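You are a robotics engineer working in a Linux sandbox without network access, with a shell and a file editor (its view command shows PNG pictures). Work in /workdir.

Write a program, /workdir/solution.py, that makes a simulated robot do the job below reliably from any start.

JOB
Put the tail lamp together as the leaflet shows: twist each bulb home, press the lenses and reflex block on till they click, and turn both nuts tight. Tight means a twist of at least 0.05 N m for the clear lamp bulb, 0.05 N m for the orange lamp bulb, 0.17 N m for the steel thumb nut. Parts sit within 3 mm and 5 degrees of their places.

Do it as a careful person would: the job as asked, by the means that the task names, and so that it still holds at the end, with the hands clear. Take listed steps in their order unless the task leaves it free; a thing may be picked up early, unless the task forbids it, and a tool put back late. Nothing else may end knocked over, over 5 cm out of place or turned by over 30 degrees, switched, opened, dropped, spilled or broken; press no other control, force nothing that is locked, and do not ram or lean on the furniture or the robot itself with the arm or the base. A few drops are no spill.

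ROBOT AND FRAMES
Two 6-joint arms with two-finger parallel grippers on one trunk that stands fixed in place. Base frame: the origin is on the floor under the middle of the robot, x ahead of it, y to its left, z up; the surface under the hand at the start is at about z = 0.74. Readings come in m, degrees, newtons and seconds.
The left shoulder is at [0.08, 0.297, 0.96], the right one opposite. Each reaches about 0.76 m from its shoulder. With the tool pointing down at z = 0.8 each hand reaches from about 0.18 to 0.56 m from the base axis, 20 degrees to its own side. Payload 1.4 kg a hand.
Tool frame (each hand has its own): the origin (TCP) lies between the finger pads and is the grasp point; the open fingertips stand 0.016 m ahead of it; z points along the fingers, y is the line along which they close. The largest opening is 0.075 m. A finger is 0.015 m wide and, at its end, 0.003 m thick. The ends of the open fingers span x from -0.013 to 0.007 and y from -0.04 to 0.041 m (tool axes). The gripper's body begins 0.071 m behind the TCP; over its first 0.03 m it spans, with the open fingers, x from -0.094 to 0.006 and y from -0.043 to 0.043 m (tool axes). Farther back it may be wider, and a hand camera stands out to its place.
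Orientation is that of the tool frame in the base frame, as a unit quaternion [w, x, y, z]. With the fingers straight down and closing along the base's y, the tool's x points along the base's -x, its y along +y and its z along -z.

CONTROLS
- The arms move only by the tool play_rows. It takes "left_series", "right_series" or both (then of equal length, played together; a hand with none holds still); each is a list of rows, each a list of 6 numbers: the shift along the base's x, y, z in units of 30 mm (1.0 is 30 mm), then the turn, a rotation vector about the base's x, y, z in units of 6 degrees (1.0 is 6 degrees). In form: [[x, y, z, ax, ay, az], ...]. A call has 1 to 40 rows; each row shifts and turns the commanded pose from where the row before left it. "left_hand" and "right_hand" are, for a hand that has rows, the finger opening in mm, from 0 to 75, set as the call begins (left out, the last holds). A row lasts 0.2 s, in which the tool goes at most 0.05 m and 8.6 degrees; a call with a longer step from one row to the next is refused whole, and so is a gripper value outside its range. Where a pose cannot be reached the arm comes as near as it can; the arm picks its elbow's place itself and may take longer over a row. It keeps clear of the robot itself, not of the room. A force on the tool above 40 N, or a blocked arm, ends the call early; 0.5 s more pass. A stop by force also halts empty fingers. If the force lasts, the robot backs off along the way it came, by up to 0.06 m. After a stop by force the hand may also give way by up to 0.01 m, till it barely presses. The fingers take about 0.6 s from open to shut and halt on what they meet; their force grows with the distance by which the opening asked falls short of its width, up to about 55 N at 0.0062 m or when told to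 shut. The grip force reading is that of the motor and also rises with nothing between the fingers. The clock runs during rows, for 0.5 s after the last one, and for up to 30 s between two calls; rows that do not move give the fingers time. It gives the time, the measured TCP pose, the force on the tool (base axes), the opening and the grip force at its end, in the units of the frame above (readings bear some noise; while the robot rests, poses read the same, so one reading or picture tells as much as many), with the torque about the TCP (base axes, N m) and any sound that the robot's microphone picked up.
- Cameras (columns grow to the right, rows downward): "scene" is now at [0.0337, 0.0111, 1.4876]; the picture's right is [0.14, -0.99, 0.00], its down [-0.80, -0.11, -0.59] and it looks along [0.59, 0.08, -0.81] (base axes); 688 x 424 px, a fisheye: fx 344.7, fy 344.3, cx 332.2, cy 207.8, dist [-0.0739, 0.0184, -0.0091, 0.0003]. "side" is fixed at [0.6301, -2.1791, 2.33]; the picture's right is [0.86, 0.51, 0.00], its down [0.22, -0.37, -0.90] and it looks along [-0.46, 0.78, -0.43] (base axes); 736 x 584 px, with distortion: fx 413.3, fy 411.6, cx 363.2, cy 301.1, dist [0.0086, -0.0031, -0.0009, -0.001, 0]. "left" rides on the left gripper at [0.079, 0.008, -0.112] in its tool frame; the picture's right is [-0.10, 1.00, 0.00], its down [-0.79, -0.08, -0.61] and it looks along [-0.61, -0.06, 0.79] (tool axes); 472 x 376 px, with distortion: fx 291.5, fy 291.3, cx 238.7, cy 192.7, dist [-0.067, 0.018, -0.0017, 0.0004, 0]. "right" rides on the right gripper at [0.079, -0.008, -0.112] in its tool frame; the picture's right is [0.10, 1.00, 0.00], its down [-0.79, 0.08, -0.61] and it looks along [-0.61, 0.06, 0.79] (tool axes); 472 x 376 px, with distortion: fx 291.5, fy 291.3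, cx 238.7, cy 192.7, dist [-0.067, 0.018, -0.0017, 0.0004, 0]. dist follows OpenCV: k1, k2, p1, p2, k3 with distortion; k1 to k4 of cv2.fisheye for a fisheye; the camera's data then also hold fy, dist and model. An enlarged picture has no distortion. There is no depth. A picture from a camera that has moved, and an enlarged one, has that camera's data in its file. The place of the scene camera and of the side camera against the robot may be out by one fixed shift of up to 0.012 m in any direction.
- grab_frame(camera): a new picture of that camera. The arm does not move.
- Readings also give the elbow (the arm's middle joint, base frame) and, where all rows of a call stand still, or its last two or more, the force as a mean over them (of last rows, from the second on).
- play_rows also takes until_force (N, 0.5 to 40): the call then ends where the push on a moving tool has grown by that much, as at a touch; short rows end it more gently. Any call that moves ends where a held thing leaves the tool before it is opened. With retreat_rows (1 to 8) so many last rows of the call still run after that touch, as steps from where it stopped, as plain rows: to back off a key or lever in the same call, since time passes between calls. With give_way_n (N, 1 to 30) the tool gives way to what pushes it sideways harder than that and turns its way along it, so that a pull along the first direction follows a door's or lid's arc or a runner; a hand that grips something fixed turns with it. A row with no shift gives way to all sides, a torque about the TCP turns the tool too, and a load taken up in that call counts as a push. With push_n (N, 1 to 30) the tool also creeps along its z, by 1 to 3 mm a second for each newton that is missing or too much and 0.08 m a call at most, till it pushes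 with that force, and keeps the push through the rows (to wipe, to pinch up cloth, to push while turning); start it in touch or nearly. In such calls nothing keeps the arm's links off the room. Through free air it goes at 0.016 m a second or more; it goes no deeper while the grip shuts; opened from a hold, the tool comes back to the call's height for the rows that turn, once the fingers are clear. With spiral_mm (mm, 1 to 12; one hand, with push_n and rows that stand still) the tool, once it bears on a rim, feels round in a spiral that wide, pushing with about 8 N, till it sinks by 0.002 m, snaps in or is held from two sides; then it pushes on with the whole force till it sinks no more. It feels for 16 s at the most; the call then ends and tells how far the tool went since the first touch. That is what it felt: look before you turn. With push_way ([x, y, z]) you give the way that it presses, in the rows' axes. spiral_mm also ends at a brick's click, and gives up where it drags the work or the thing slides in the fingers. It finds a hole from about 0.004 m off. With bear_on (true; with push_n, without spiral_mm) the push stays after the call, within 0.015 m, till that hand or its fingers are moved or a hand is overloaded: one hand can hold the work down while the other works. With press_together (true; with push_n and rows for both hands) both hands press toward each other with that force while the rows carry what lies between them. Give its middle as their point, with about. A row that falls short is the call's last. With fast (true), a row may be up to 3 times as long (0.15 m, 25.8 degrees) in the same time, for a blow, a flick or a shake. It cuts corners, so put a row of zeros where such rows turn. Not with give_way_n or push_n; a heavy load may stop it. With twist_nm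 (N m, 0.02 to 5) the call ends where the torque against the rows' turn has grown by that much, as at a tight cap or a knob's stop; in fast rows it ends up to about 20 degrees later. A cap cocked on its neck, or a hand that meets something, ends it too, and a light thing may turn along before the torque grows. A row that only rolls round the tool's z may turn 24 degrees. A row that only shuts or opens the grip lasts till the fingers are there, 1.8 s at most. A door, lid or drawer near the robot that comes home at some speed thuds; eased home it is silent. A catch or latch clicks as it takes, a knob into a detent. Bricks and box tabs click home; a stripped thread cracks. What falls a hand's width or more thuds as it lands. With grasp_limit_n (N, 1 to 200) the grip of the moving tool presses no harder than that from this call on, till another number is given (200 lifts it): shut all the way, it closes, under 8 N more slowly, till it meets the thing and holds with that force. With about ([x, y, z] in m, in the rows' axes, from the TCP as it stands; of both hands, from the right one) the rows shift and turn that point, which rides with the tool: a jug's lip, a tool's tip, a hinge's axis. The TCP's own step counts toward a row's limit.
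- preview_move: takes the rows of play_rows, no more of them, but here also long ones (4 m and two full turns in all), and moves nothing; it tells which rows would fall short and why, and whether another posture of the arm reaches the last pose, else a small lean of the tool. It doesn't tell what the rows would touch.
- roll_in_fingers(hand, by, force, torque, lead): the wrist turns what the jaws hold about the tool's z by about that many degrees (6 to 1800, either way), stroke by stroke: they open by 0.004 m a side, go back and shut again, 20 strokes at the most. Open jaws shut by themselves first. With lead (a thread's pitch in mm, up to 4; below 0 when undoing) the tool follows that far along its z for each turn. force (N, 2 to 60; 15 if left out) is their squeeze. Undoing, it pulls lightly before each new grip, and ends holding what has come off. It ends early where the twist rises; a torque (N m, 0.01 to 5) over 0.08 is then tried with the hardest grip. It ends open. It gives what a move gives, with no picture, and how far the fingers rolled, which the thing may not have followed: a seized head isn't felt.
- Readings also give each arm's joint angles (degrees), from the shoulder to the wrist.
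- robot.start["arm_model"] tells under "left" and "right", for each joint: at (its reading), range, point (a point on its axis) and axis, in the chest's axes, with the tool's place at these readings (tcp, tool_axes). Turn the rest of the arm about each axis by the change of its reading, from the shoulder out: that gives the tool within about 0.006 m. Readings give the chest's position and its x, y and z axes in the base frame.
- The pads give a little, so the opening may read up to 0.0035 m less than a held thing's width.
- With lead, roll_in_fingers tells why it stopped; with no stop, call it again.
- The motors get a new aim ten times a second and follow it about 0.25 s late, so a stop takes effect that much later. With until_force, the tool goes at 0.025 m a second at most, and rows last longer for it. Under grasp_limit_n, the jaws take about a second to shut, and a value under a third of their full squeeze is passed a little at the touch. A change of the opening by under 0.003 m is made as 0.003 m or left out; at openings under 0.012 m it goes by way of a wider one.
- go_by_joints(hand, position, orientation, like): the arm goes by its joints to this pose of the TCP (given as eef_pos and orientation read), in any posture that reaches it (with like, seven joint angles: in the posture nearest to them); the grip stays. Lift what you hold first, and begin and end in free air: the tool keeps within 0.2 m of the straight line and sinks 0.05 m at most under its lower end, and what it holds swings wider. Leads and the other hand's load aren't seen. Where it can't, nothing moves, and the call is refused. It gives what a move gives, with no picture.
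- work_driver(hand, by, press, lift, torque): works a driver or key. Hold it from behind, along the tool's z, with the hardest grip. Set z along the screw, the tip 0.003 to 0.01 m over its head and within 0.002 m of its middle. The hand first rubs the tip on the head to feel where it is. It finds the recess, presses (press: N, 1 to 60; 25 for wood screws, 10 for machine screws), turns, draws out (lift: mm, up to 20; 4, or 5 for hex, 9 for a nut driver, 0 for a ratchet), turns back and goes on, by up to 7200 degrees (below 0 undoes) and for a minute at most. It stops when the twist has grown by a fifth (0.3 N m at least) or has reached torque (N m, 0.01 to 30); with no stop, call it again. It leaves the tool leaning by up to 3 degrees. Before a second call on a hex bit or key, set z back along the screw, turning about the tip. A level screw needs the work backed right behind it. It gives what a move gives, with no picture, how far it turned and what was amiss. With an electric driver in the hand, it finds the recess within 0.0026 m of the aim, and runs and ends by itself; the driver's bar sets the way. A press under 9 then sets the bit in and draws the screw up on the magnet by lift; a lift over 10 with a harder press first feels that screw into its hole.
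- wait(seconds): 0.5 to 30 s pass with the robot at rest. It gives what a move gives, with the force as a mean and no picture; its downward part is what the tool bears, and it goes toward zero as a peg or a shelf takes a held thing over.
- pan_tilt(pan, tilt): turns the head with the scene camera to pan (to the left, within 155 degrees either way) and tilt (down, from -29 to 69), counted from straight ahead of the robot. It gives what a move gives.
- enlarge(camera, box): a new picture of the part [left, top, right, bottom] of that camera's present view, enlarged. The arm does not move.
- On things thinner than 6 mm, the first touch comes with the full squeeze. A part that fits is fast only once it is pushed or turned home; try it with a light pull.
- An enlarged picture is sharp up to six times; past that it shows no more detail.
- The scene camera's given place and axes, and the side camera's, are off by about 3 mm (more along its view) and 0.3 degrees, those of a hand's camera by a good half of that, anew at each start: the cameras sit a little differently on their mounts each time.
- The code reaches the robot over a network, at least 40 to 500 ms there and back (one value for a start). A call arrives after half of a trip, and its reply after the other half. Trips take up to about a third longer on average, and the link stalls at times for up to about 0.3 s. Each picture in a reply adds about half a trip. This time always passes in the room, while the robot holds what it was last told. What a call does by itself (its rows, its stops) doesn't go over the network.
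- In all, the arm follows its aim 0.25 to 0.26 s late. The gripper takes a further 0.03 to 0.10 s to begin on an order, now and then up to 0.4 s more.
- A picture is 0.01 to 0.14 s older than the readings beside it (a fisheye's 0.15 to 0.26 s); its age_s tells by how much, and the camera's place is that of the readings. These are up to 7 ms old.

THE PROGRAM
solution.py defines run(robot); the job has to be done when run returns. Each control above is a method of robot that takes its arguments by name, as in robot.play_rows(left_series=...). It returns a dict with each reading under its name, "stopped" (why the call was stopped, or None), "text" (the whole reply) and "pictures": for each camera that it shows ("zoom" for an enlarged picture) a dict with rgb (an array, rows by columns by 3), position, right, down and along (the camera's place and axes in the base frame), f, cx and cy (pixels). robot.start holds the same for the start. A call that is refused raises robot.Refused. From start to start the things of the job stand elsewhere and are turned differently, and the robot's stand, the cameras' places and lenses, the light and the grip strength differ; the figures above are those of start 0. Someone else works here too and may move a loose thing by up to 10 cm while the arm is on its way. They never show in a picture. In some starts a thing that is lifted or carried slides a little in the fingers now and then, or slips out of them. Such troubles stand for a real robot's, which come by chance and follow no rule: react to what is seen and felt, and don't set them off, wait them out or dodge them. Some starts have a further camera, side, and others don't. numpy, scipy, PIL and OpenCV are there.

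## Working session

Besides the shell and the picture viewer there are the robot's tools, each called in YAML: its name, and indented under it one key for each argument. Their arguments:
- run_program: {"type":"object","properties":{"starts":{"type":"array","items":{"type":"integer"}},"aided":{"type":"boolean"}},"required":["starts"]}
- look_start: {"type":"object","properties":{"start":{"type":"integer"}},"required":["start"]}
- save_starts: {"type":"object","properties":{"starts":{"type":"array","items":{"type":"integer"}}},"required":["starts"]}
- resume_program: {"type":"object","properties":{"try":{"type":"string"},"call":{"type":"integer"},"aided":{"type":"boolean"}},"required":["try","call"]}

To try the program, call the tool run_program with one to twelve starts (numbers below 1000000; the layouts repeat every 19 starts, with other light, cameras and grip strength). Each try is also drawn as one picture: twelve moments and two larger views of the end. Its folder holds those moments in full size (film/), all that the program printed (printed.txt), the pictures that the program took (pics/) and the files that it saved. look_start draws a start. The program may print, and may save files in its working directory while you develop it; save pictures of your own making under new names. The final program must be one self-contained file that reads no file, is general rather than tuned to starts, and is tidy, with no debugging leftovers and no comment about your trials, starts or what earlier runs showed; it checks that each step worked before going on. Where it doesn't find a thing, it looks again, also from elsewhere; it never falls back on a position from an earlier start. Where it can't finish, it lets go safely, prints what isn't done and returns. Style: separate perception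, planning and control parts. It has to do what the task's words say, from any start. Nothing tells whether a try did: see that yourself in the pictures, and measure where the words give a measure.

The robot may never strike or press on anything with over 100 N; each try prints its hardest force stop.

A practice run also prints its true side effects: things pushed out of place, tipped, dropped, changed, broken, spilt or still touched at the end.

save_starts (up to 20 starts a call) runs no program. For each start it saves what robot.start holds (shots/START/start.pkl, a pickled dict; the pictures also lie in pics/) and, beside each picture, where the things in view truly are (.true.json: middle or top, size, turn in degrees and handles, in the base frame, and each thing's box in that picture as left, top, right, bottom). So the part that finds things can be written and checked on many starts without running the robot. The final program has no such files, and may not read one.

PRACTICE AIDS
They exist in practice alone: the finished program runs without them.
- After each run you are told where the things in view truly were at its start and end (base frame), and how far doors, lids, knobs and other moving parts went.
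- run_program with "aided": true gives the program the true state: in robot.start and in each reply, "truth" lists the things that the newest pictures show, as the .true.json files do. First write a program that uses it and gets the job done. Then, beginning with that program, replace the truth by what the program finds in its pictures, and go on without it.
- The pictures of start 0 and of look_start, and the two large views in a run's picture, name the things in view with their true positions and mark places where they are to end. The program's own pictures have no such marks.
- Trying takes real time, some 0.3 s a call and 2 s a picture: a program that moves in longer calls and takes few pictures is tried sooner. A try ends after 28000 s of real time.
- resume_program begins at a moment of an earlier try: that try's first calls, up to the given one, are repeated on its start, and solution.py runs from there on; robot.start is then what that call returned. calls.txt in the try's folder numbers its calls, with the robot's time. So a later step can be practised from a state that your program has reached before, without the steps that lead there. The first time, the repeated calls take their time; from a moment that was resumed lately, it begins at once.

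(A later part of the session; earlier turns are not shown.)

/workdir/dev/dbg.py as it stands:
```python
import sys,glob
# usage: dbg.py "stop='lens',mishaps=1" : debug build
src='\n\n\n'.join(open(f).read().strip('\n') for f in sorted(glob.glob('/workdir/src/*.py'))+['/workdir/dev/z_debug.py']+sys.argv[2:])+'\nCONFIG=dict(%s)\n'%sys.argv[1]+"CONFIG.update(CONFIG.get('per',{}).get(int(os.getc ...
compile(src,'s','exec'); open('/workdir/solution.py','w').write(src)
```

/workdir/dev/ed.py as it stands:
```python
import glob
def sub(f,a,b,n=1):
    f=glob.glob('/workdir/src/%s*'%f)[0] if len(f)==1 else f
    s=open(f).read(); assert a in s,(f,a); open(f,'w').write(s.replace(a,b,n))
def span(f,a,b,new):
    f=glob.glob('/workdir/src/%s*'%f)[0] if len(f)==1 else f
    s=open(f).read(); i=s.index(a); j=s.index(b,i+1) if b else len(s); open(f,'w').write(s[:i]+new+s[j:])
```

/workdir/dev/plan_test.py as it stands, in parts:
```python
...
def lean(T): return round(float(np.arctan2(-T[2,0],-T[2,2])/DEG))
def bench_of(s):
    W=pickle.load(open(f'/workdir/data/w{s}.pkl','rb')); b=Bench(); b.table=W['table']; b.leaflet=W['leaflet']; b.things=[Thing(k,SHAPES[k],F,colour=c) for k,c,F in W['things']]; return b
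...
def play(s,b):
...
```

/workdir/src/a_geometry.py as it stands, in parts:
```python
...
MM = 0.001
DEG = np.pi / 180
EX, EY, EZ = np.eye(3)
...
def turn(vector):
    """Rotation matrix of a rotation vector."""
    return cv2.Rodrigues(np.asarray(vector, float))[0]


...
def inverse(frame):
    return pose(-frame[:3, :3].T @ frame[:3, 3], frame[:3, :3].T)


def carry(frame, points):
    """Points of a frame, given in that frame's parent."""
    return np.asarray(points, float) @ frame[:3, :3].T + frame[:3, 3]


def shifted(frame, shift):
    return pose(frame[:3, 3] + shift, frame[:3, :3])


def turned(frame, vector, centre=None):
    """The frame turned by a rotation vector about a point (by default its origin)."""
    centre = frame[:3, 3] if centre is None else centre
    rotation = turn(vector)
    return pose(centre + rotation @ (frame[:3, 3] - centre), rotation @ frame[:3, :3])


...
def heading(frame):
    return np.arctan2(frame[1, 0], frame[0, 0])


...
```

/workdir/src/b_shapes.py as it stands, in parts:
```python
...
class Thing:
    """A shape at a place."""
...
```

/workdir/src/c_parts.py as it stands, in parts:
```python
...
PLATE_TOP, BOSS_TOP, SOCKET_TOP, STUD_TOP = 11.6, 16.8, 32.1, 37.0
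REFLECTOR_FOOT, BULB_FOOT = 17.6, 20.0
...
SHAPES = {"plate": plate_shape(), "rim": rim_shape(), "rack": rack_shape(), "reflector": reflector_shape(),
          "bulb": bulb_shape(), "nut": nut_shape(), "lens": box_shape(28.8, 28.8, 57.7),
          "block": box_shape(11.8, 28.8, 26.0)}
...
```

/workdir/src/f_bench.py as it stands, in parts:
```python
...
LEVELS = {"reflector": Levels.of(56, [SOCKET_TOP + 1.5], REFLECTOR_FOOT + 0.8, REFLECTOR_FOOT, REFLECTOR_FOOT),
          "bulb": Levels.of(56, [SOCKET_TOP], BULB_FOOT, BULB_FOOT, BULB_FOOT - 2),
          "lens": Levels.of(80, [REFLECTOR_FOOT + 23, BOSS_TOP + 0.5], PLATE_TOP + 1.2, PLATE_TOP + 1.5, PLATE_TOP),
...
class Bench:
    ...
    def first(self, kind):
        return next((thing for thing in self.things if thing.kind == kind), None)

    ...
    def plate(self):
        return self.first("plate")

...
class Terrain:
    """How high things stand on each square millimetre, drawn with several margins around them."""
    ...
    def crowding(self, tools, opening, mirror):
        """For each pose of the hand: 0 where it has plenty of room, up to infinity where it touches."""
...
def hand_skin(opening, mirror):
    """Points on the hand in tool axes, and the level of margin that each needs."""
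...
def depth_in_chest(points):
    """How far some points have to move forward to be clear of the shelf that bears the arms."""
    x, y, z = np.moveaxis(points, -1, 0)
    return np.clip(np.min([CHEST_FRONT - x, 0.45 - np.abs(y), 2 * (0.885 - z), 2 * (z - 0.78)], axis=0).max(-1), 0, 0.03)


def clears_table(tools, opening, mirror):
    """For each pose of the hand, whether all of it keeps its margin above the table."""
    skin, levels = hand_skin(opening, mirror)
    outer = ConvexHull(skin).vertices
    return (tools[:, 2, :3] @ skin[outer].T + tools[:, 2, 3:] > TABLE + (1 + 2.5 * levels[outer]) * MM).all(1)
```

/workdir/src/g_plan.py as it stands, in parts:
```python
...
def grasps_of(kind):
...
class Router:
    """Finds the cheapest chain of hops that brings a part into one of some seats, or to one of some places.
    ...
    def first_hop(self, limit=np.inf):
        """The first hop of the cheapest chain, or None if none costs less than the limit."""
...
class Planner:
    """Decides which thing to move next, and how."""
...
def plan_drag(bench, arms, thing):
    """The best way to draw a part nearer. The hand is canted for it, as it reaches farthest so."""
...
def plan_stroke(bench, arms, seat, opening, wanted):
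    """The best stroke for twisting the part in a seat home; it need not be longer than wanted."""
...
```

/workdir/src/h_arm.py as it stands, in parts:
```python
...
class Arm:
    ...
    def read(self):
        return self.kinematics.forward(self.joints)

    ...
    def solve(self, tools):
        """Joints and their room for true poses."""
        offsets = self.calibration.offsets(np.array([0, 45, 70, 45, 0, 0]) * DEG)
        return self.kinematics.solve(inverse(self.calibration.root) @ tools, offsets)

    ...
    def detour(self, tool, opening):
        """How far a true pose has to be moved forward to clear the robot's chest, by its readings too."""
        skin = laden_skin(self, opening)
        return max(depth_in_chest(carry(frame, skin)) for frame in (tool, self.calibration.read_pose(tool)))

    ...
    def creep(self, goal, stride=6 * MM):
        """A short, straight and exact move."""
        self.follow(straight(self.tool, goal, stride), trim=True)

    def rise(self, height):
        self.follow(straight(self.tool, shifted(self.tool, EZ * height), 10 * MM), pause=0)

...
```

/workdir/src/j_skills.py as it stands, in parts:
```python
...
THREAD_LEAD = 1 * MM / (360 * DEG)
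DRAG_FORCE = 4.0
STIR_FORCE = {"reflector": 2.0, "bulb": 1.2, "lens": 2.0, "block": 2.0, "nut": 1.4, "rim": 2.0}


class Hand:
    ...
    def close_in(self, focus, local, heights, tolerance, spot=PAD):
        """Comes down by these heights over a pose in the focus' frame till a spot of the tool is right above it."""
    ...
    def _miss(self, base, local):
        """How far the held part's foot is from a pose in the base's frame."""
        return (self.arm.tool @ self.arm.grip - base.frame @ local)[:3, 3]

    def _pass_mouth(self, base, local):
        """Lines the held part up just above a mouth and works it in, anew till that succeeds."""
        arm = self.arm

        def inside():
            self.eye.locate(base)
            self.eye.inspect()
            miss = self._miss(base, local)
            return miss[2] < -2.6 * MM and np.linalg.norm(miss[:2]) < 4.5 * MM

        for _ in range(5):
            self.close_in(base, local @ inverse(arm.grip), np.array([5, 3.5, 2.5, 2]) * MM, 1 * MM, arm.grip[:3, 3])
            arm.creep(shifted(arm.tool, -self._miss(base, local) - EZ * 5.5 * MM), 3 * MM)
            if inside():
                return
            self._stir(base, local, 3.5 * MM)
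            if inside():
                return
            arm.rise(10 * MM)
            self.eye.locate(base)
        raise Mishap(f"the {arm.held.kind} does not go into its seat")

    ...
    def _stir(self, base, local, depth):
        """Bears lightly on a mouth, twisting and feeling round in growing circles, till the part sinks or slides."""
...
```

```bash
cd /workdir && python - <<'E'
exec(open('/workdir/dev/ed.py').read())
sub('f','[SOCKET_TOP], BULB_FOOT, BULB_FOOT,','[SOCKET_TOP], BULB_FOOT + 0.7, BULB_FOOT,')
span('j','''        for _ in range(5):
            self.close_in(base, local @''','''            if inside():
                return
            arm.rise(10''','''        for aside in MOUTH_TRIES:
            aim = shifted(local, turn(EZ * (heading(arm.tool) - heading(base.frame))) @ aside)
            self.close_in(base, aim @ inverse(arm.grip), np.array([5, 3.5, 2.5, 2]) * MM, 1 * MM, arm.grip[:3, 3])
            arm.creep(shifted(arm.tool, -self._miss(base, aim) - EZ * 5.5 * MM), 3 * MM)
            if inside():
                return
            self._stir(base, aim, 3.5 * MM)
''')
sub('j','''and works it in, anew till that succeeds."""''','''and works it in; failing that, a little to each side."""''')
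sub('j','''DRAG_FORCE = 4.0
''','''DRAG_FORCE = 4.0
MOUTH_TRIES = 1.7 * MM * np.array([0 * EX, 0 * EX, -EX, EX, EY, -EY])
''')
E
cat dev/pt dev/plan_test.py; (dev/pt > /tmp/pt.out 2>&1 &)
```

```text
#!/bin/bash
cd /workdir; python dev/plan_test.py 0 1 2 3 4 5 6 7 8 9 > /tmp/p1 2>&1 & python dev/plan_test.py 10 11 12 13 14 15 16 17 18 > /tmp/p2 2>&1; wait; cat /tmp/p1 /tmp/p2
exec(open('/workdir/dev/lib.py').read())
class A:
    def __init__(s,side): s.side=side; s.kinematics=Kinematics(side); s.mirror=s.kinematics.mirror; s.solve=s.kinematics.solve; s.forward=s.kinematics.forward
def lean(T): return round(float(np.arctan2(-T[2,0],-T[2,2])/DEG))
def bench_of(s):
    W=pickle.load(open(f'/workdir/data/w{s}.pkl','rb')); b=Bench(); b.table=W['table']; b.leaflet=W['leaflet']; b.things=[Thing(k,SHAPES[k],F,colour=c) for k,c,F in W['things']]; return b
arms=[A(s) for s in SIDES]
def play(s,b):
    out=[]; t0=time.time(); n=0; tm=0; P=Planner(b,arms)
    for step in b.steps:
        out.append('|'+step[0].kind[:2]); k=0
        while any(not x.thing for x in step):
            k+=1; t1=time.time(); h=P.prepare() or P.next_move([x for x in step if not x.thing]); tm=max(tm,time.time()-t1)
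            if h is None or k>14:
                x=[x for x in step if not x.thing][0]; c=[t for t in b.loose if (t.kind,t.colour)==(x.kind,x.colour)]; out.append('NONE(%s%s)'%(x.name,c[0].middle[:2].round(2).tolist() if c else ' unseen'))
                if not c: break
                t=c[0]
            elif isinstance(h,Drag):
                t=h.thing; p=carry(t.frame@h.take,h.spot); a=(p-t.middle)*[1,1,0]*(t.kind=='rim'); t.frame=shifted(turned(t.frame,np.cross(a,h.pull)/(1.45*a@a+1e-9),p),h.pull); out.append('DRAG%.0f'%(np.linalg.norm(h.pull)*1e3)); continue
            else:
                n+=1; t=h.thing; x=h.seat
                if t.kind!=step[0].kind: out.append('MOVE-%s%.0f'%(t.kind,np.linalg.norm(h.place[:3,3]-t.position)*1e3))
                elif V or max(lean(t.frame@h.take),lean(h.place@h.leave))>45 or (x and x.base=='plate' and h.cost>9) or abs(h.grasp.width-.048)<1e-4: out.append('%s%d>%d%s%s'%(h.arm.side[0].upper(),lean(t.frame@h.take),lean(h.place@h.leave),'t' if not x else 'k' if x.base=='rack' else '(%.0f)'%(h.cost-3),'E'*(abs(h.grasp.width-.048)<1e-4)))
                else: out[-1]+='.' if x and x.base=='plate' else 't'
                t.frame=h.place
            if x and x.base=='plate':
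                x.thing=t; t.frame=b.place_of(x,x.levels.home)
                if t.kind in('bulb','nut'):
                    k_=plan_stroke(b,arms,t,*TWISTS[t.kind][:2]); out[-1]+=('~%d'%(round((k_.start-k_.end)/DEG)) if k_.start-k_.end<95*DEG else '') if k_ else '~NONE'
                if t.kind in('lens','block'):
                    k_=plan_press(b,arms,t,carry(t.frame,EZ*t.shape.corners[:,2].max())); out[-1]+='' if k_ else '!NONE'
    print(s,'%.0fs/%.0f'%(time.time()-t0,tm),n,*out,flush=True)
V='v' in sys.argv
if __name__=='__main__':
  for s in [int(a) for a in sys.argv[1:] if a.isdigit()] or range(19): play(s,bench_of(s))
```

```bash
cd /workdir && cat src/b_shapes.py src/d_vision.py
```

```text
# =============================================================================
# Shapes: edges for the cameras, convex solids for hiding and for collisions.
# Shapes are drawn in millimetres and kept in metres.
# =============================================================================


def passes_ball(eye, points, middle, radius):
    """Whether the line of sight to each point touches a ball."""
    rays, middle = points - eye, middle - eye
    lengths, along = np.einsum("ij,ij->i", rays, rays), rays @ middle
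    share = np.minimum(np.maximum(along / lengths, 0), 1)
    return share * (share * lengths - 2 * along) + middle @ middle < radius ** 2


class Solid:
    """A convex body. One with an open top can be looked into from above, one of glass from anywhere."""

    def __init__(self, corners, open_top=False, glass=False):
        hull = ConvexHull(np.asarray(corners, float) * MM)
        self.corners = hull.points[hull.vertices]
        self.triangles = hull.points[hull.simplices]
        planes = np.unique(hull.equations.round(7), axis=0)
        self.normals, self.offsets = planes[:, :3], planes[:, 3]
        self.middle = (self.corners.min(0) + self.corners.max(0)) / 2
        self.radius = np.linalg.norm(self.corners - self.middle, axis=1).max()
        self.open_top, self.glass = open_top, glass

    def hides(self, eye, points, swell):
        """Whether the body, swollen by so much, lies between the eye and each point."""
        hidden = np.zeros(len(points), bool)
        near = passes_ball(eye, points, self.middle, self.radius + 2 * abs(swell))
        if not near.any() or (self.glass and swell < 0):
            return hidden
        start = points[near] @ self.normals.T + self.offsets - swell
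        slope = eye @ self.normals.T + self.offsets - swell - start
        cross = -start / np.where(slope == 0, 1e-12, slope)
        leaving = np.where(slope >= 0, cross, 1.0)
        entry = np.where(slope < 0, cross, 0.0).max(1).clip(0)
        blocked = entry < leaving.min(1)
        if self.open_top:
            blocked &= ~((entry == 0) & (self.normals[leaving.argmin(1), 2] > 0.99))
        hidden[near] = blocked
        return hidden

    def extent(self, way):
        """How far the body reaches from its middle along a direction."""
        return (-(self.normals @ self.middle + self.offsets) / np.maximum(self.normals @ way, 1e-6)).min()

    def surface(self, spacing):
        """Points spread over the body's skin."""
        points = []
        for a, b, c in self.triangles:
            count = int(max(np.linalg.norm(b - a), np.linalg.norm(c - a)) / spacing * 2) + 1
            u, v = np.triu_indices(count + 1)
            points.append(a + np.outer(u / count, b - a) + np.outer(1 - v / count, c - a))
        points = np.vstack([self.corners] + points)
        first = np.unique(np.round(points / spacing), axis=0, return_index=True)[1]
        return np.vstack([self.corners, points[first[first >= len(self.corners)]]])


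def box_corners(x, y, z):
    return list(itertools.product(x, y, z))


def round_corners(profile, x=0.0, count=12):
    """Corners of a body of revolution about an upright axis; the profile lists (radius, height)."""
    angles = np.arange(count) * 2 * np.pi / count
    return [(x + r * np.cos(a), r * np.sin(a), z) for r, z in profile for a in angles]


class Shape:
    """Edges, outlines and solids of a rigid thing."""

    def __init__(self):
        self.edges = np.zeros((0, 15))      # middle, tangent, two face normals, fillet, weight, length
        self.profiles = np.zeros((0, 7))    # x, radius, height, outward and upward normal, weight, length
        self.domes = []
        self.solids = []

    def corners(self):
        return np.vstack([solid.corners for solid in self.solids])

    def middle(self):
        return (self.corners.min(0) + self.corners.max(0)) / 2

    def radius(self):
        return np.linalg.norm(self.corners - self.middle, axis=1).max()

    def _add_edges(self, points, tangents, first, second, fillet, weight, step):
        tangents, first, second = (np.broadcast_to(v, points.shape) for v in (tangents, first, second))
        middles = (points - fillet * (first + second)) * MM
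        extras = np.tile([fillet * MM, weight, step * MM], (len(points), 1))
        self.edges = np.vstack([self.edges, np.hstack([middles, tangents, first, second, extras])])

    def line(self, start, end, first, second, fillet=0.0, weight=1.0, trim=1.5):
        """A straight edge between two faces with these normals."""
        start, way = np.asarray(start, float), np.subtract(end, start)
        lengths = np.arange(trim, np.linalg.norm(way) - trim, 1.0)
        self._add_edges(start + np.outer(lengths, unit(way)), unit(way), first, second, fillet, weight, 1.0)

    def ring(self, x, radius, height, outward=1.0, upward=1.0, fillet=0.0, weight=1.0):
        """A level round edge between a flat face and a wall; with outward 0 it is a mark on the face."""
        count = max(int(8 * radius), 40)
        angles = np.arange(count) * 2 * np.pi / count
        out = np.stack([np.cos(angles), np.sin(angles), 0 * angles], axis=1)
        self._add_edges(out * radius + [x, 0, height], np.cross(EZ, out), upward * EZ,
                        outward * out if outward else upward * EZ, fillet, weight, 2 * np.pi * radius / count)

    def rectangle(self, x, half_x, half_y, height, outward=1.0, upward=1.0, **style):
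        """Four level edges between a flat face and walls."""
        for normal, out, along in ((EX, half_x, half_y), (-EX, half_x, half_y),
                                   (EY, half_y, half_x), (-EY, half_y, half_x)):
            middle, way = normal * out + [x, 0, height], np.cross(EZ, normal) * along
            self.line(middle - way, middle + way, upward * EZ, outward * normal, **style)

    def block(self, x, half_x, half_y, bottom, top, fillet=0.0, weight=1.0, foot=0.4):
        """An upright box; foot weighs its lower edges."""
        self.rectangle(x, half_x, half_y, top, fillet=fillet, weight=weight)
        self.rectangle(x, half_x, half_y, bottom, upward=-1.0, weight=weight * foot)
        for a, b in itertools.product((-1, 1), repeat=2):
            self.line((x + a * half_x, b * half_y, bottom), (x + a * half_x, b * half_y, top),
                      a * EX, b * EY, fillet, weight)
        self.solids.append(Solid(box_corners((x - half_x, x + half_x), (-half_y, half_y), (bottom, top))))

    def lathe(self, x, profile, weight=1.0):
        """A smooth body of revolution; the profile lists (radius, height) from below."""
        for start, end in zip(profile, profile[1:]):
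            way = np.subtract(end, start)
            for length in np.arange(0.4, np.linalg.norm(way), 0.8):
                r, z = (start + unit(way) * length) * MM
                self.profiles = np.vstack([self.profiles, [x * MM, r, z, unit(way)[1], -unit(way)[0],
                                                           weight, 0.8 * MM]])
        self.solids.append(Solid(round_corners(profile, x, 10)))

    def dome(self, height, radius, rise, bottom):
        """The part above some level of an upright ellipsoid."""
        self.domes.append((EZ * height * MM, np.array([radius, radius, rise]) * MM, bottom * MM))

    def contours(self, eye):
        """What an eye sees: points, normals of their planes of sight, weights and lengths."""
        middle, tangent, first, second = (self.edges[:, i:i + 3] for i in (0, 3, 6, 9))
        fillet, weight, length = self.edges[:, 12:].T
        sight = eye - middle
        sight /= np.linalg.norm(sight, axis=1, keepdims=True)
        facing = (np.sum(first * sight, 1) > 0.03).astype(int) + (np.sum(second * sight, 1) > 0.03)
        normal = np.cross(tangent, sight)
        sine = np.linalg.norm(normal, axis=1) + 1e-9
        normal *= (np.where(np.sum(normal * (first + second), 1) < 0, -1, 1) / sine)[:, None]
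        points = middle + fillet[:, None] * np.where(facing[:, None] == 1, normal, (first + second) * 0.707)
        weight = weight * np.where((facing == 2) & (fillet > 0), 0.5, 1.0)
        rows = [np.column_stack([points, normal, weight, length * sine])[facing > 0]]

        x, radius, height, outward, upward, weight, length = self.profiles.T
        cosine = (outward * radius - upward * (eye[2] - height)) / (outward * np.hypot(eye[0] - x, eye[1]) + 1e-12)
        for side in (-1, 1):
            angle = np.arctan2(eye[1], eye[0] - x) + side * np.arccos(np.clip(cosine, -1, 1))
            cos, sin = np.cos(angle), np.sin(angle)
            rows.append(np.column_stack([x + radius * cos, radius * sin, height, outward * cos, outward * sin,
                                         upward, weight, length])[np.abs(cosine) < 1])
        for middle, radii, bottom in self.domes:
            sight = (eye - middle) / radii
            across = unit(np.cross(sight, [0.48, 0.6, 0.64]))
            angles = np.arange(100) * 2 * np.pi / 100
            circle = np.outer(np.cos(angles), across) + np.outer(np.sin(angles), np.cross(unit(sight), across))
            ball = sight / (sight @ sight) + circle * np.sqrt(max(1 - 1 / (sight @ sight), 0))
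            points, normal = middle + ball * radii, ball / radii
            normal /= np.linalg.norm(normal, axis=1, keepdims=True)
            extras = np.tile([1.0, radii[0] * angles[1]], (len(angles), 1))
            rows.append(np.hstack([points, normal, extras])[points[:, 2] > bottom])
        rows = np.vstack(rows)
        return rows[:, :3], rows[:, 3:6], rows[:, 6], rows[:, 7]


@dataclass(eq=False)
class Thing:
    """A shape at a place."""
    kind: str
    shape: Shape
    frame: np.ndarray
    swell: float = 1 * MM       # how much wider it may be than drawn, for what it hides
    colour: str = "grey"
    doubt: float = 1 * MM       # how far it may be from this place
    questioned: bool = False    # whether it has been looked for again because it showed badly

    @property
    def position(self):
        return self.frame[:3, 3]

    @property
    def middle(self):
        return carry(self.frame, self.shape.middle)

    @property
    def corners(self):
        return carry(self.frame, self.shape.corners)

    def at(self, frame):
        return replace(self, frame=frame)

    def hides(self, eye, points, swell, among=True):
        hidden = among & passes_ball(eye, points, self.middle, self.shape.radius + 2 * abs(swell))
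        if hidden.any():
            back = inverse(self.frame)
            eye, points = carry(back, eye), carry(back, points[hidden])
            hidden[hidden] = np.any([solid.hides(eye, points, swell) for solid in self.shape.solids], axis=0)
        return hidden
# =============================================================================
# Perception: pictures, and laying the shapes' edges onto them
# =============================================================================

OPPONENTS = np.array([[1 / 3, 1 / 3, 1 / 3], [0.6, -0.6, 0.0], [0.4, 0.4, -0.8]], np.float32)
PLAIN_EDGE = 0.02       # the contrast at which an edge is as likely as not
EDGE_NOISE = 1.5        # pixels, for each point of an edge


class View:
    """A picture without distortion, and the pose of its camera (axes: right, down, along)."""

    def __init__(self, picture, frame):
        self.rgb, self.frame = picture["rgb"], frame
        self.focal, self.centre = picture["f"], np.array([picture["cx"], picture["cy"]])
        self.size = np.array(self.rgb.shape[1::-1])
        self.smooth = cv2.GaussianBlur(self.rgb.astype(np.float32), (0, 0), 0.7)

    @property
    def eye(self):
        return self.frame[:3, 3]

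    def project(self, points):
        local = carry(inverse(self.frame), points)
        depth = np.maximum(local[..., 2], 1e-4)
        return self.centre + self.focal * local[..., :2] / depth[..., None], depth

    def contains(self, pixels, border=3):
        return np.all((pixels > border) & (pixels < self.size - 1 - border), axis=-1)

    def may_show(self, thing):
        pixel, depth = self.project(thing.middle)
        return depth < thing.shape.radius or self.contains(pixel, -1.5 * self.focal * thing.shape.radius / depth)

    def colours(self, pixels):
        return cv2.remap(self.smooth, pixels.astype(np.float32), None, cv2.INTER_LINEAR,
                         borderMode=cv2.BORDER_REPLICATE)

    def contrast(self, pixels, normals, reach):
        """Edge strength at whole steps from -reach to reach along each normal."""
        lines = pixels[:, None] + np.arange(-reach - 1, reach + 2)[:, None] * normals[:, None]
        along = normals[:, None, ::-1] * [1.3, -1.3]
        colour = (self.colours(lines - along) + self.colours(lines) + self.colours(lines + along)) / 3
        slope = (colour[:, 2:] - colour[:, :-2]) @ OPPONENTS.T / 2
        level = cv2.blur(colour.mean(-1), (15, 1))[:, 1:-1]
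        return np.linalg.norm(slope, axis=-1) / (level + 30)


class Outline:
    """The edge points that some things, each carried by a motion, should show in a view."""

    def __init__(self, view, things, screens=(), motions=None, spacing=3.0):
        self.view, self.things, self.motions = view, things, motions or [np.eye(4)] * len(things)
        placed = [thing.at(motion @ thing.frame) for thing, motion in zip(things, self.motions)]
        rows = [np.zeros((0, 8))]
        for index, thing in enumerate(placed):
            if not view.may_show(thing):
                continue
            points, normals, weights, lengths = thing.shape.contours(carry(inverse(thing.frame), view.eye))
            points, normals = carry(thing.frame, points), normals @ thing.frame[:3, :3].T
            pixels, depth = view.project(points)
            steps = np.cumsum(np.minimum(lengths * view.focal / depth / spacing, 1))
            keep = (np.diff(np.floor(steps), prepend=0) > 0) & view.contains(pixels) & (depth > 0.03)
            row = np.column_stack([points, normals, weights, np.full(len(points), index)])[keep]
            rows.append(row[~thing.hides(view.eye, row[:, :3], -0.8 * MM)])
        rows = np.vstack(rows)
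        for index, thing in enumerate([*placed, *screens]):
            rows = rows[~thing.hides(view.eye, rows[:, :3], thing.swell, among=rows[:, 7] != index)]
        self.points, self.planes, self.weights = rows[:, :3], rows[:, 3:6], rows[:, 6]
        self.owners = rows[:, 7].astype(int)
        flat = self.planes @ view.frame[:3, :2]
        self.normals = flat / np.linalg.norm(flat, axis=1, keepdims=True)
        self.scale = view.focal / view.project(self.points)[1] / np.linalg.norm(flat, axis=1)

    def jacobian(self, pivot):
        """Pixels that each point moves across its edge for a small shift and turn about the pivot."""
        return np.hstack([self.planes, np.cross(self.points - pivot, self.planes)]) * self.scale[:, None]

    def contrast(self, reach, motions=None):
        """Edge strength across each point, with the things carried by other motions if these are given."""
        points = self.points
        if motions:
            steps = np.array([new @ inverse(old) for new, old in zip(motions, self.motions)])[self.owners]
            points = np.einsum("nij,nj->ni", steps[:, :3, :3], points) + steps[:, :3, 3]
        return self.view.contrast(self.view.project(points)[0], self.normals, reach)


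def spread(shift, angle, axes=None):
    """Covariance of a pose from the deviations of its shift and turn, along these axes."""
    basis = np.kron(np.eye(2), np.eye(3) if axes is None else axes)
    return basis @ np.diag(np.r_[np.ones(3) * shift, np.ones(3) * angle] ** 2) @ basis.T


def small_motion(step, pivot):
    return shifted(turned(np.eye(4), step[3:], pivot), step[:3])


def edge_peaks(contrast):
    """How sure an edge is at each inner step of the profiles (0 to 1), and its exact place."""
    before, here, after = contrast[:, :-2], contrast[:, 1:-1], contrast[:, 2:]
    sure = np.where((here >= before) & (here > after), here ** 2 / (here ** 2 + PLAIN_EDGE ** 2), 0)
    reach = here.shape[1] // 2
    fraction = 0.5 * (after - before) / np.maximum(2 * here - before - after, 1e-6)
    return sure, np.arange(-reach, reach + 1) + np.clip(fraction, -0.5, 0.5)


class Leeway:
    """How some things may lie otherwise than thought: the covariance of their common motion about a pivot.

    A fit leaves the motion that it found in state, in deviations of that covariance."""

    def __init__(self, things, pivot, covariance):
        values, vectors = np.linalg.eigh(covariance)
        free = values > 1e-12
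        self.things, self.pivot = things, np.array(pivot)
        self.root = vectors[:, free] * np.sqrt(values[free])
        self.state = np.zeros(free.sum())

    @property
    def motion(self):
        return small_motion(self.root @ self.state, self.pivot)

    @property
    def surprise(self):
        return np.linalg.norm(self.state)

    def jacobian(self, outline):
        moved = np.array([thing in self.things for thing in outline.things])
        return outline.jacobian(self.pivot) * moved[outline.owners, None]

    def apply(self):
        for thing in self.things:
            thing.frame = self.motion @ thing.frame


def sliding(things, shift, angle):
    """Leeway of things that stay level."""
    return Leeway(things, things[0].middle, spread([shift, shift, 0], [0, 0, angle]))


@dataclass
class Fit:
    information: np.ndarray     # what the picture tells about the motion of the first leeway
    matched: dict               # for each thing, the weight of the edge points found
    expected: dict              # and of those looked for

    def sought(self, things=None):
        return sum(self.expected.get(thing, 0) for thing in things or self.expected)

    def support(self, things=None):
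        return sum(self.matched.get(thing, 0) for thing in things or self.expected) / (self.sought(things) + 2)


def coarse_step(outline, leeway):
    """The best of many motions within a leeway."""
    moves, count = leeway.jacobian(outline) @ leeway.root, len(leeway.state)
    some = np.flatnonzero(moves.any(1))
    if len(some) < 8:
        return np.zeros(count)
    some = some[::len(some) // 300 + 1]
    moves, weights = moves[some].astype(np.float32), outline.weights[some] / outline.weights[some].sum()
    reach = int(np.clip(3 * np.percentile(np.linalg.norm(moves, axis=1), 80) + 3, 5, 70))
    sure = edge_peaks(outline.contrast(reach + 1)[some])[0] ** 2
    sizes, modes = np.linalg.eigh(moves.T @ (moves * weights[:, None]))
    sizes = np.sqrt(np.maximum(sizes, 1e-6))
    random = np.random.default_rng(0)
    best, width, starts = np.zeros((1, count)), 1.3 * sizes.max(), np.arange(len(moves)) * sure.shape[1]
    while True:
        blur = max(width / 4, 1.0)
        kernel = np.exp(-0.5 * (np.arange(-int(3 * blur), int(3 * blur) + 1) / blur) ** 2)
        padded = np.pad(sure, ((0, 0), (len(kernel) // 2,) * 2))
        soft = np.max([padded[:, i:i + sure.shape[1]] * k for i, k in enumerate(kernel)], axis=0)
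        soft[:, [0, -1]] = 0
        noise = random.normal(size=(250 * count, count)) * np.minimum(width / sizes, 1.3 if len(best) == 1 else 0.5)
        tries = np.vstack([best, best[random.integers(len(best), size=len(noise))] + noise @ modes.T])
        columns = np.clip(tries.astype(np.float32) @ moves.T + reach + 0.5, 0, 2 * reach).astype(np.int32)
        score = soft.ravel()[columns + starts] @ weights - 0.004 * np.sum(tries ** 2, 1)
        best = tries[np.argsort(-score)[:25]]
        if width < 2:
            return best[0]
        width /= 2


def align(view, things, screens, leeways, searches=1):
    """Uses the leeways to lay the things' edges onto those in the view; screens only hide.

    The first few leeways are searched widely, one after the other; the rest only follow near edges."""
    def motions():
        found = [(leeway.things, leeway.motion) for leeway in leeways]
        return [functools.reduce(np.matmul, [motion for moved, motion in found if thing in moved], np.eye(4))
                for thing in things]

    outline = Outline(view, things, screens, motions())
    for leeway in leeways[:searches]:
        leeway.state = leeway.state + coarse_step(outline, leeway)
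        outline = Outline(view, things, screens, motions())
    if len(outline.points) < 8:
        return Fit(np.zeros((6, 6)), {}, {})
    moves = np.hstack([leeway.jacobian(outline) @ leeway.root for leeway in leeways])
    ends = np.cumsum([len(leeway.state) for leeway in leeways])
    rows = np.arange(len(moves))
    for width in (3.0, 2.2, 1.6, 1.2, 0.9, 0.9, 0.9):
        contrast = outline.contrast(8, motions())
        sure, places = edge_peaks(contrast)
        choice = (sure * np.sqrt(contrast[:, 1:-1]) * np.exp(-0.5 * (places / (1.3 * width)) ** 2)).argmax(1)
        sure, offsets = sure[rows, choice], places[rows, choice]
        state, change = np.concatenate([leeway.state for leeway in leeways]), np.zeros(ends[-1])
        for _ in range(3):
            trust = outline.weights * sure * np.exp(-0.5 * ((offsets - moves @ change) / width) ** 2) / EDGE_NOISE ** 2
            change = np.linalg.solve(moves.T @ (moves * trust[:, None]) + np.eye(ends[-1]),
                                     moves.T @ (trust * offsets) - state)
        for leeway, part in zip(leeways, np.split(state + change, ends[:-1])):
            leeway.state = part

    first, others = (part * np.sqrt(trust)[:, None] for part in (leeways[0].jacobian(outline), moves[:, ends[0]:]))
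    shared = others.T @ first
    information = first.T @ first - shared.T @ np.linalg.solve(others.T @ others + np.eye(len(shared)), shared)
    found = outline.weights * np.minimum(sure / 0.4, 1) ** 2 * (np.abs(offsets - moves @ change) < 1.3)
    return Fit(information, *(dict(zip(things, np.bincount(outline.owners, weights, len(things))))
                              for weights in (found, outline.weights)))
```

```bash
cd /workdir && pkill -f plan_test; python - <<'E'
exec(open('/workdir/dev/ed.py').read())
sub('dev/plan_test.py',"s.forward=s.kinematics.forward","s.forward=s.kinematics.forward\n    def detour(s,t,o): return depth_in_chest(carry(t,hand_skin(o,s.mirror)[0]))")
sub('dev/plan_test.py',"plan_stroke(b,arms,t,","plan_stroke(b,arms,x,")
sub('dev/plan_test.py',"b.table=W['table']; b.leaflet=W['leaflet']; b.things=[Thing(k,SHAPES[k],F,colour=c)","o=np.r_[eval(os.environ.get('OFF','0,0')),0]*MM; b.table=W['table']+o[:2]; b.leaflet=None if W['leaflet'] is None else W['leaflet']+o[:2]; b.things=[Thing(k,SHAPES[k],shifted(F,o),colour=c)")
E
for o in 12,8 -12,-8; do echo "OFF $o"; OFF=$o dev/pt; done > /tmp/pt.out 2>&1; cat /tmp/pt.out
```

```text
Still running in the background as job /tmp/bash_jobs.1000/d586feec1368 (pid 4773).
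```

```bash
cd /workdir && cut -c1-230 /tmp/pt.out | awk '/OFF/ || /NONE/ || /DRAG/ || /^10 / || /Error/'
```

```text
OFF 12,8
6 53s/14 20 |re.... |bu. |bu.. R-30>50(6) |le. R45>45(10) |le.t. |bl. |ritt. |nu.~88 DRAG60t.
8 59s/11 19 |re MOVE-plate37.... |bu.~92 |bu L40>-40(7)t.t. |le. R40>40(14) |le.t L60>60(8) |bl R35>35(6) |ri DRAG30 NONE(lamp rim[0.72, -0.07]) |nu..~72
10 121s/28 25 |rett MOVE-plate220.... |bu. |bu..t. |le.t. |le R65>65t. R68>68t. |bl DRAG60t L25>25(9) |rit. |nu.~56.
13 87s/15 18 |re..t.. |bu R35>-45(6) |bu.. DRAG8 DRAG8 DRAG8 L50>10tE. |le.. |le.. |bl R35>35(6) |ri. |nu..~80
17 74s/14 22 |re.... |but. |bu.t.t. |le.t L45>45(8) |le. R60>60t. |bl. |ri. |nu.~76 DRAG60 L50>50t.
OFF -12,-8
10 123s/27 25 |rett MOVE-plate220... L-35>-35(6) |bu. |bu..t. |le.t. |le R60>60t. R65>65t. |bl R50>50t L10>10(9) |rit. |nu.~64.
17 68s/13 20 |re.... |bu. |bu.t.t. |le.. |le. R55>55t. |bl. |ri. |nu.~84 DRAG60t.
```

```bash
cd /workdir && cat > /tmp/t3.py <<'E'
import os,sys
os.environ['OFF']='12,8'
src=open('/workdir/dev/plan_test.py').read().split("V='v'")[0]; exec(src); V=False
b=bench_of(8); steps=b.steps; b.steps=steps[:6]; play(8,b); b.steps=steps
pickle.dump([(t.kind,t.colour,t.frame) for t in b.things],open('/tmp/b8.pkl','wb'))
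rim=b.first('rim'); print('plate',b.plate.position*1e3,heading(b.plate.frame)/DEG,'rim',rim.position*1e3,heading(rim.frame)/DEG)
for t in b.loose: print(t.kind,t.middle*1e3)
P=Planner(b,arms)
for i in range(2):
    R=Router(b,arms,rim,[],seats=b.steps[6]); h=R.first_hop(); print(h and h.cost, 'finite at 0:',np.isfinite(R.costs[0]).sum(),'seat',np.isfinite(R.costs[1]).sum())
    for arm in arms:
        for g in grasps_of('rim'):
            T=rim.frame@g.tools[0]; room=min(arm.solve(T)[1],arm.solve(shifted(T,EZ*.07))[1])
            if room>-8*DEG: print(arm.side,g.tools[0][:3,3]*1e3,lean(T),'room %.1f'%(room/DEG),g.seats,clears_table(T[None],g.width,arm.mirror),Terrain(b,[rim]).crowding(T[None],g.width+.008,arm.mirror))
    d=plan_drag(b,arms,rim); print('drag',d and (d.arm.side,d.pull*1e3,carry(rim.frame@d.take,d.spot)*1e3))
    if not d: break
    t=rim;h=d; p=carry(t.frame@h.take,h.spot); a=(p-t.middle)*[1,1,0]; t.frame=shifted(turned(t.frame,np.cross(a,h.pull)/(1.45*a@a+1e-9),p),h.pull); print('rim',rim.position*1e3,heading(rim.frame)/DEG)
E
python /tmp/t3.py
```

```text
8 56s/12 17 |re MOVE-plate37.... |bu.~92 |bu L40>-40(7)t.t. |le. R40>40(14) |le.t L60>60(8) |bl R35>35(6)
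plate [572.6 -61.8 740. ] -91.41771550370522 rim [741.3 -60.6 740. ] -87.1496004981694
rim [741.3 -60.6 745.8]
rack [492.   19.7 746.7]
nut [446.7 127.9 748. ]
nut [707.3 240.5 748. ]
None finite at 0: 0 seat 17
left [-162.3  -24.    17.3] 50 room -7.3 False [ True] [inf]
right [161.3  -6.   17.3] 50 room -6.4 True [ True] [2.2]
right [161.3 -24.   17.3] 50 room 5.5 True [ True] [inf]
drag ('right', array([-21.1, -21.3,   0. ]), array([714.1, -59.6, 751.5]))
rim [716.5 -67.3 740. ] -55.22871716842822
None finite at 0: 0 seat 17
left [-162.3   -6.    17.3] 50 room -5.1 False [ True] [inf]
left [-162.3  -24.    17.3] 50 room -0.7 False [ True] [inf]
right [-162.3   -5.7   17.9] 45 room -3.2 False [ True] [inf]
right [-162.3   -6.    17.3] 50 room 7.0 False [ True] [inf]
right [-162.3  -23.3   18.4] 40 room -5.6 False [ True] [inf]
right [-162.3  -23.7   17.9] 45 room 6.6 False [ True] [inf]
right [-162.3  -24.    17.3] 50 room 12.8 False [ True] [inf]
drag None
```

```bash
cd /workdir && python dev/dbg.py "mishaps=14,real=14000"
```

```text
(no output)
```

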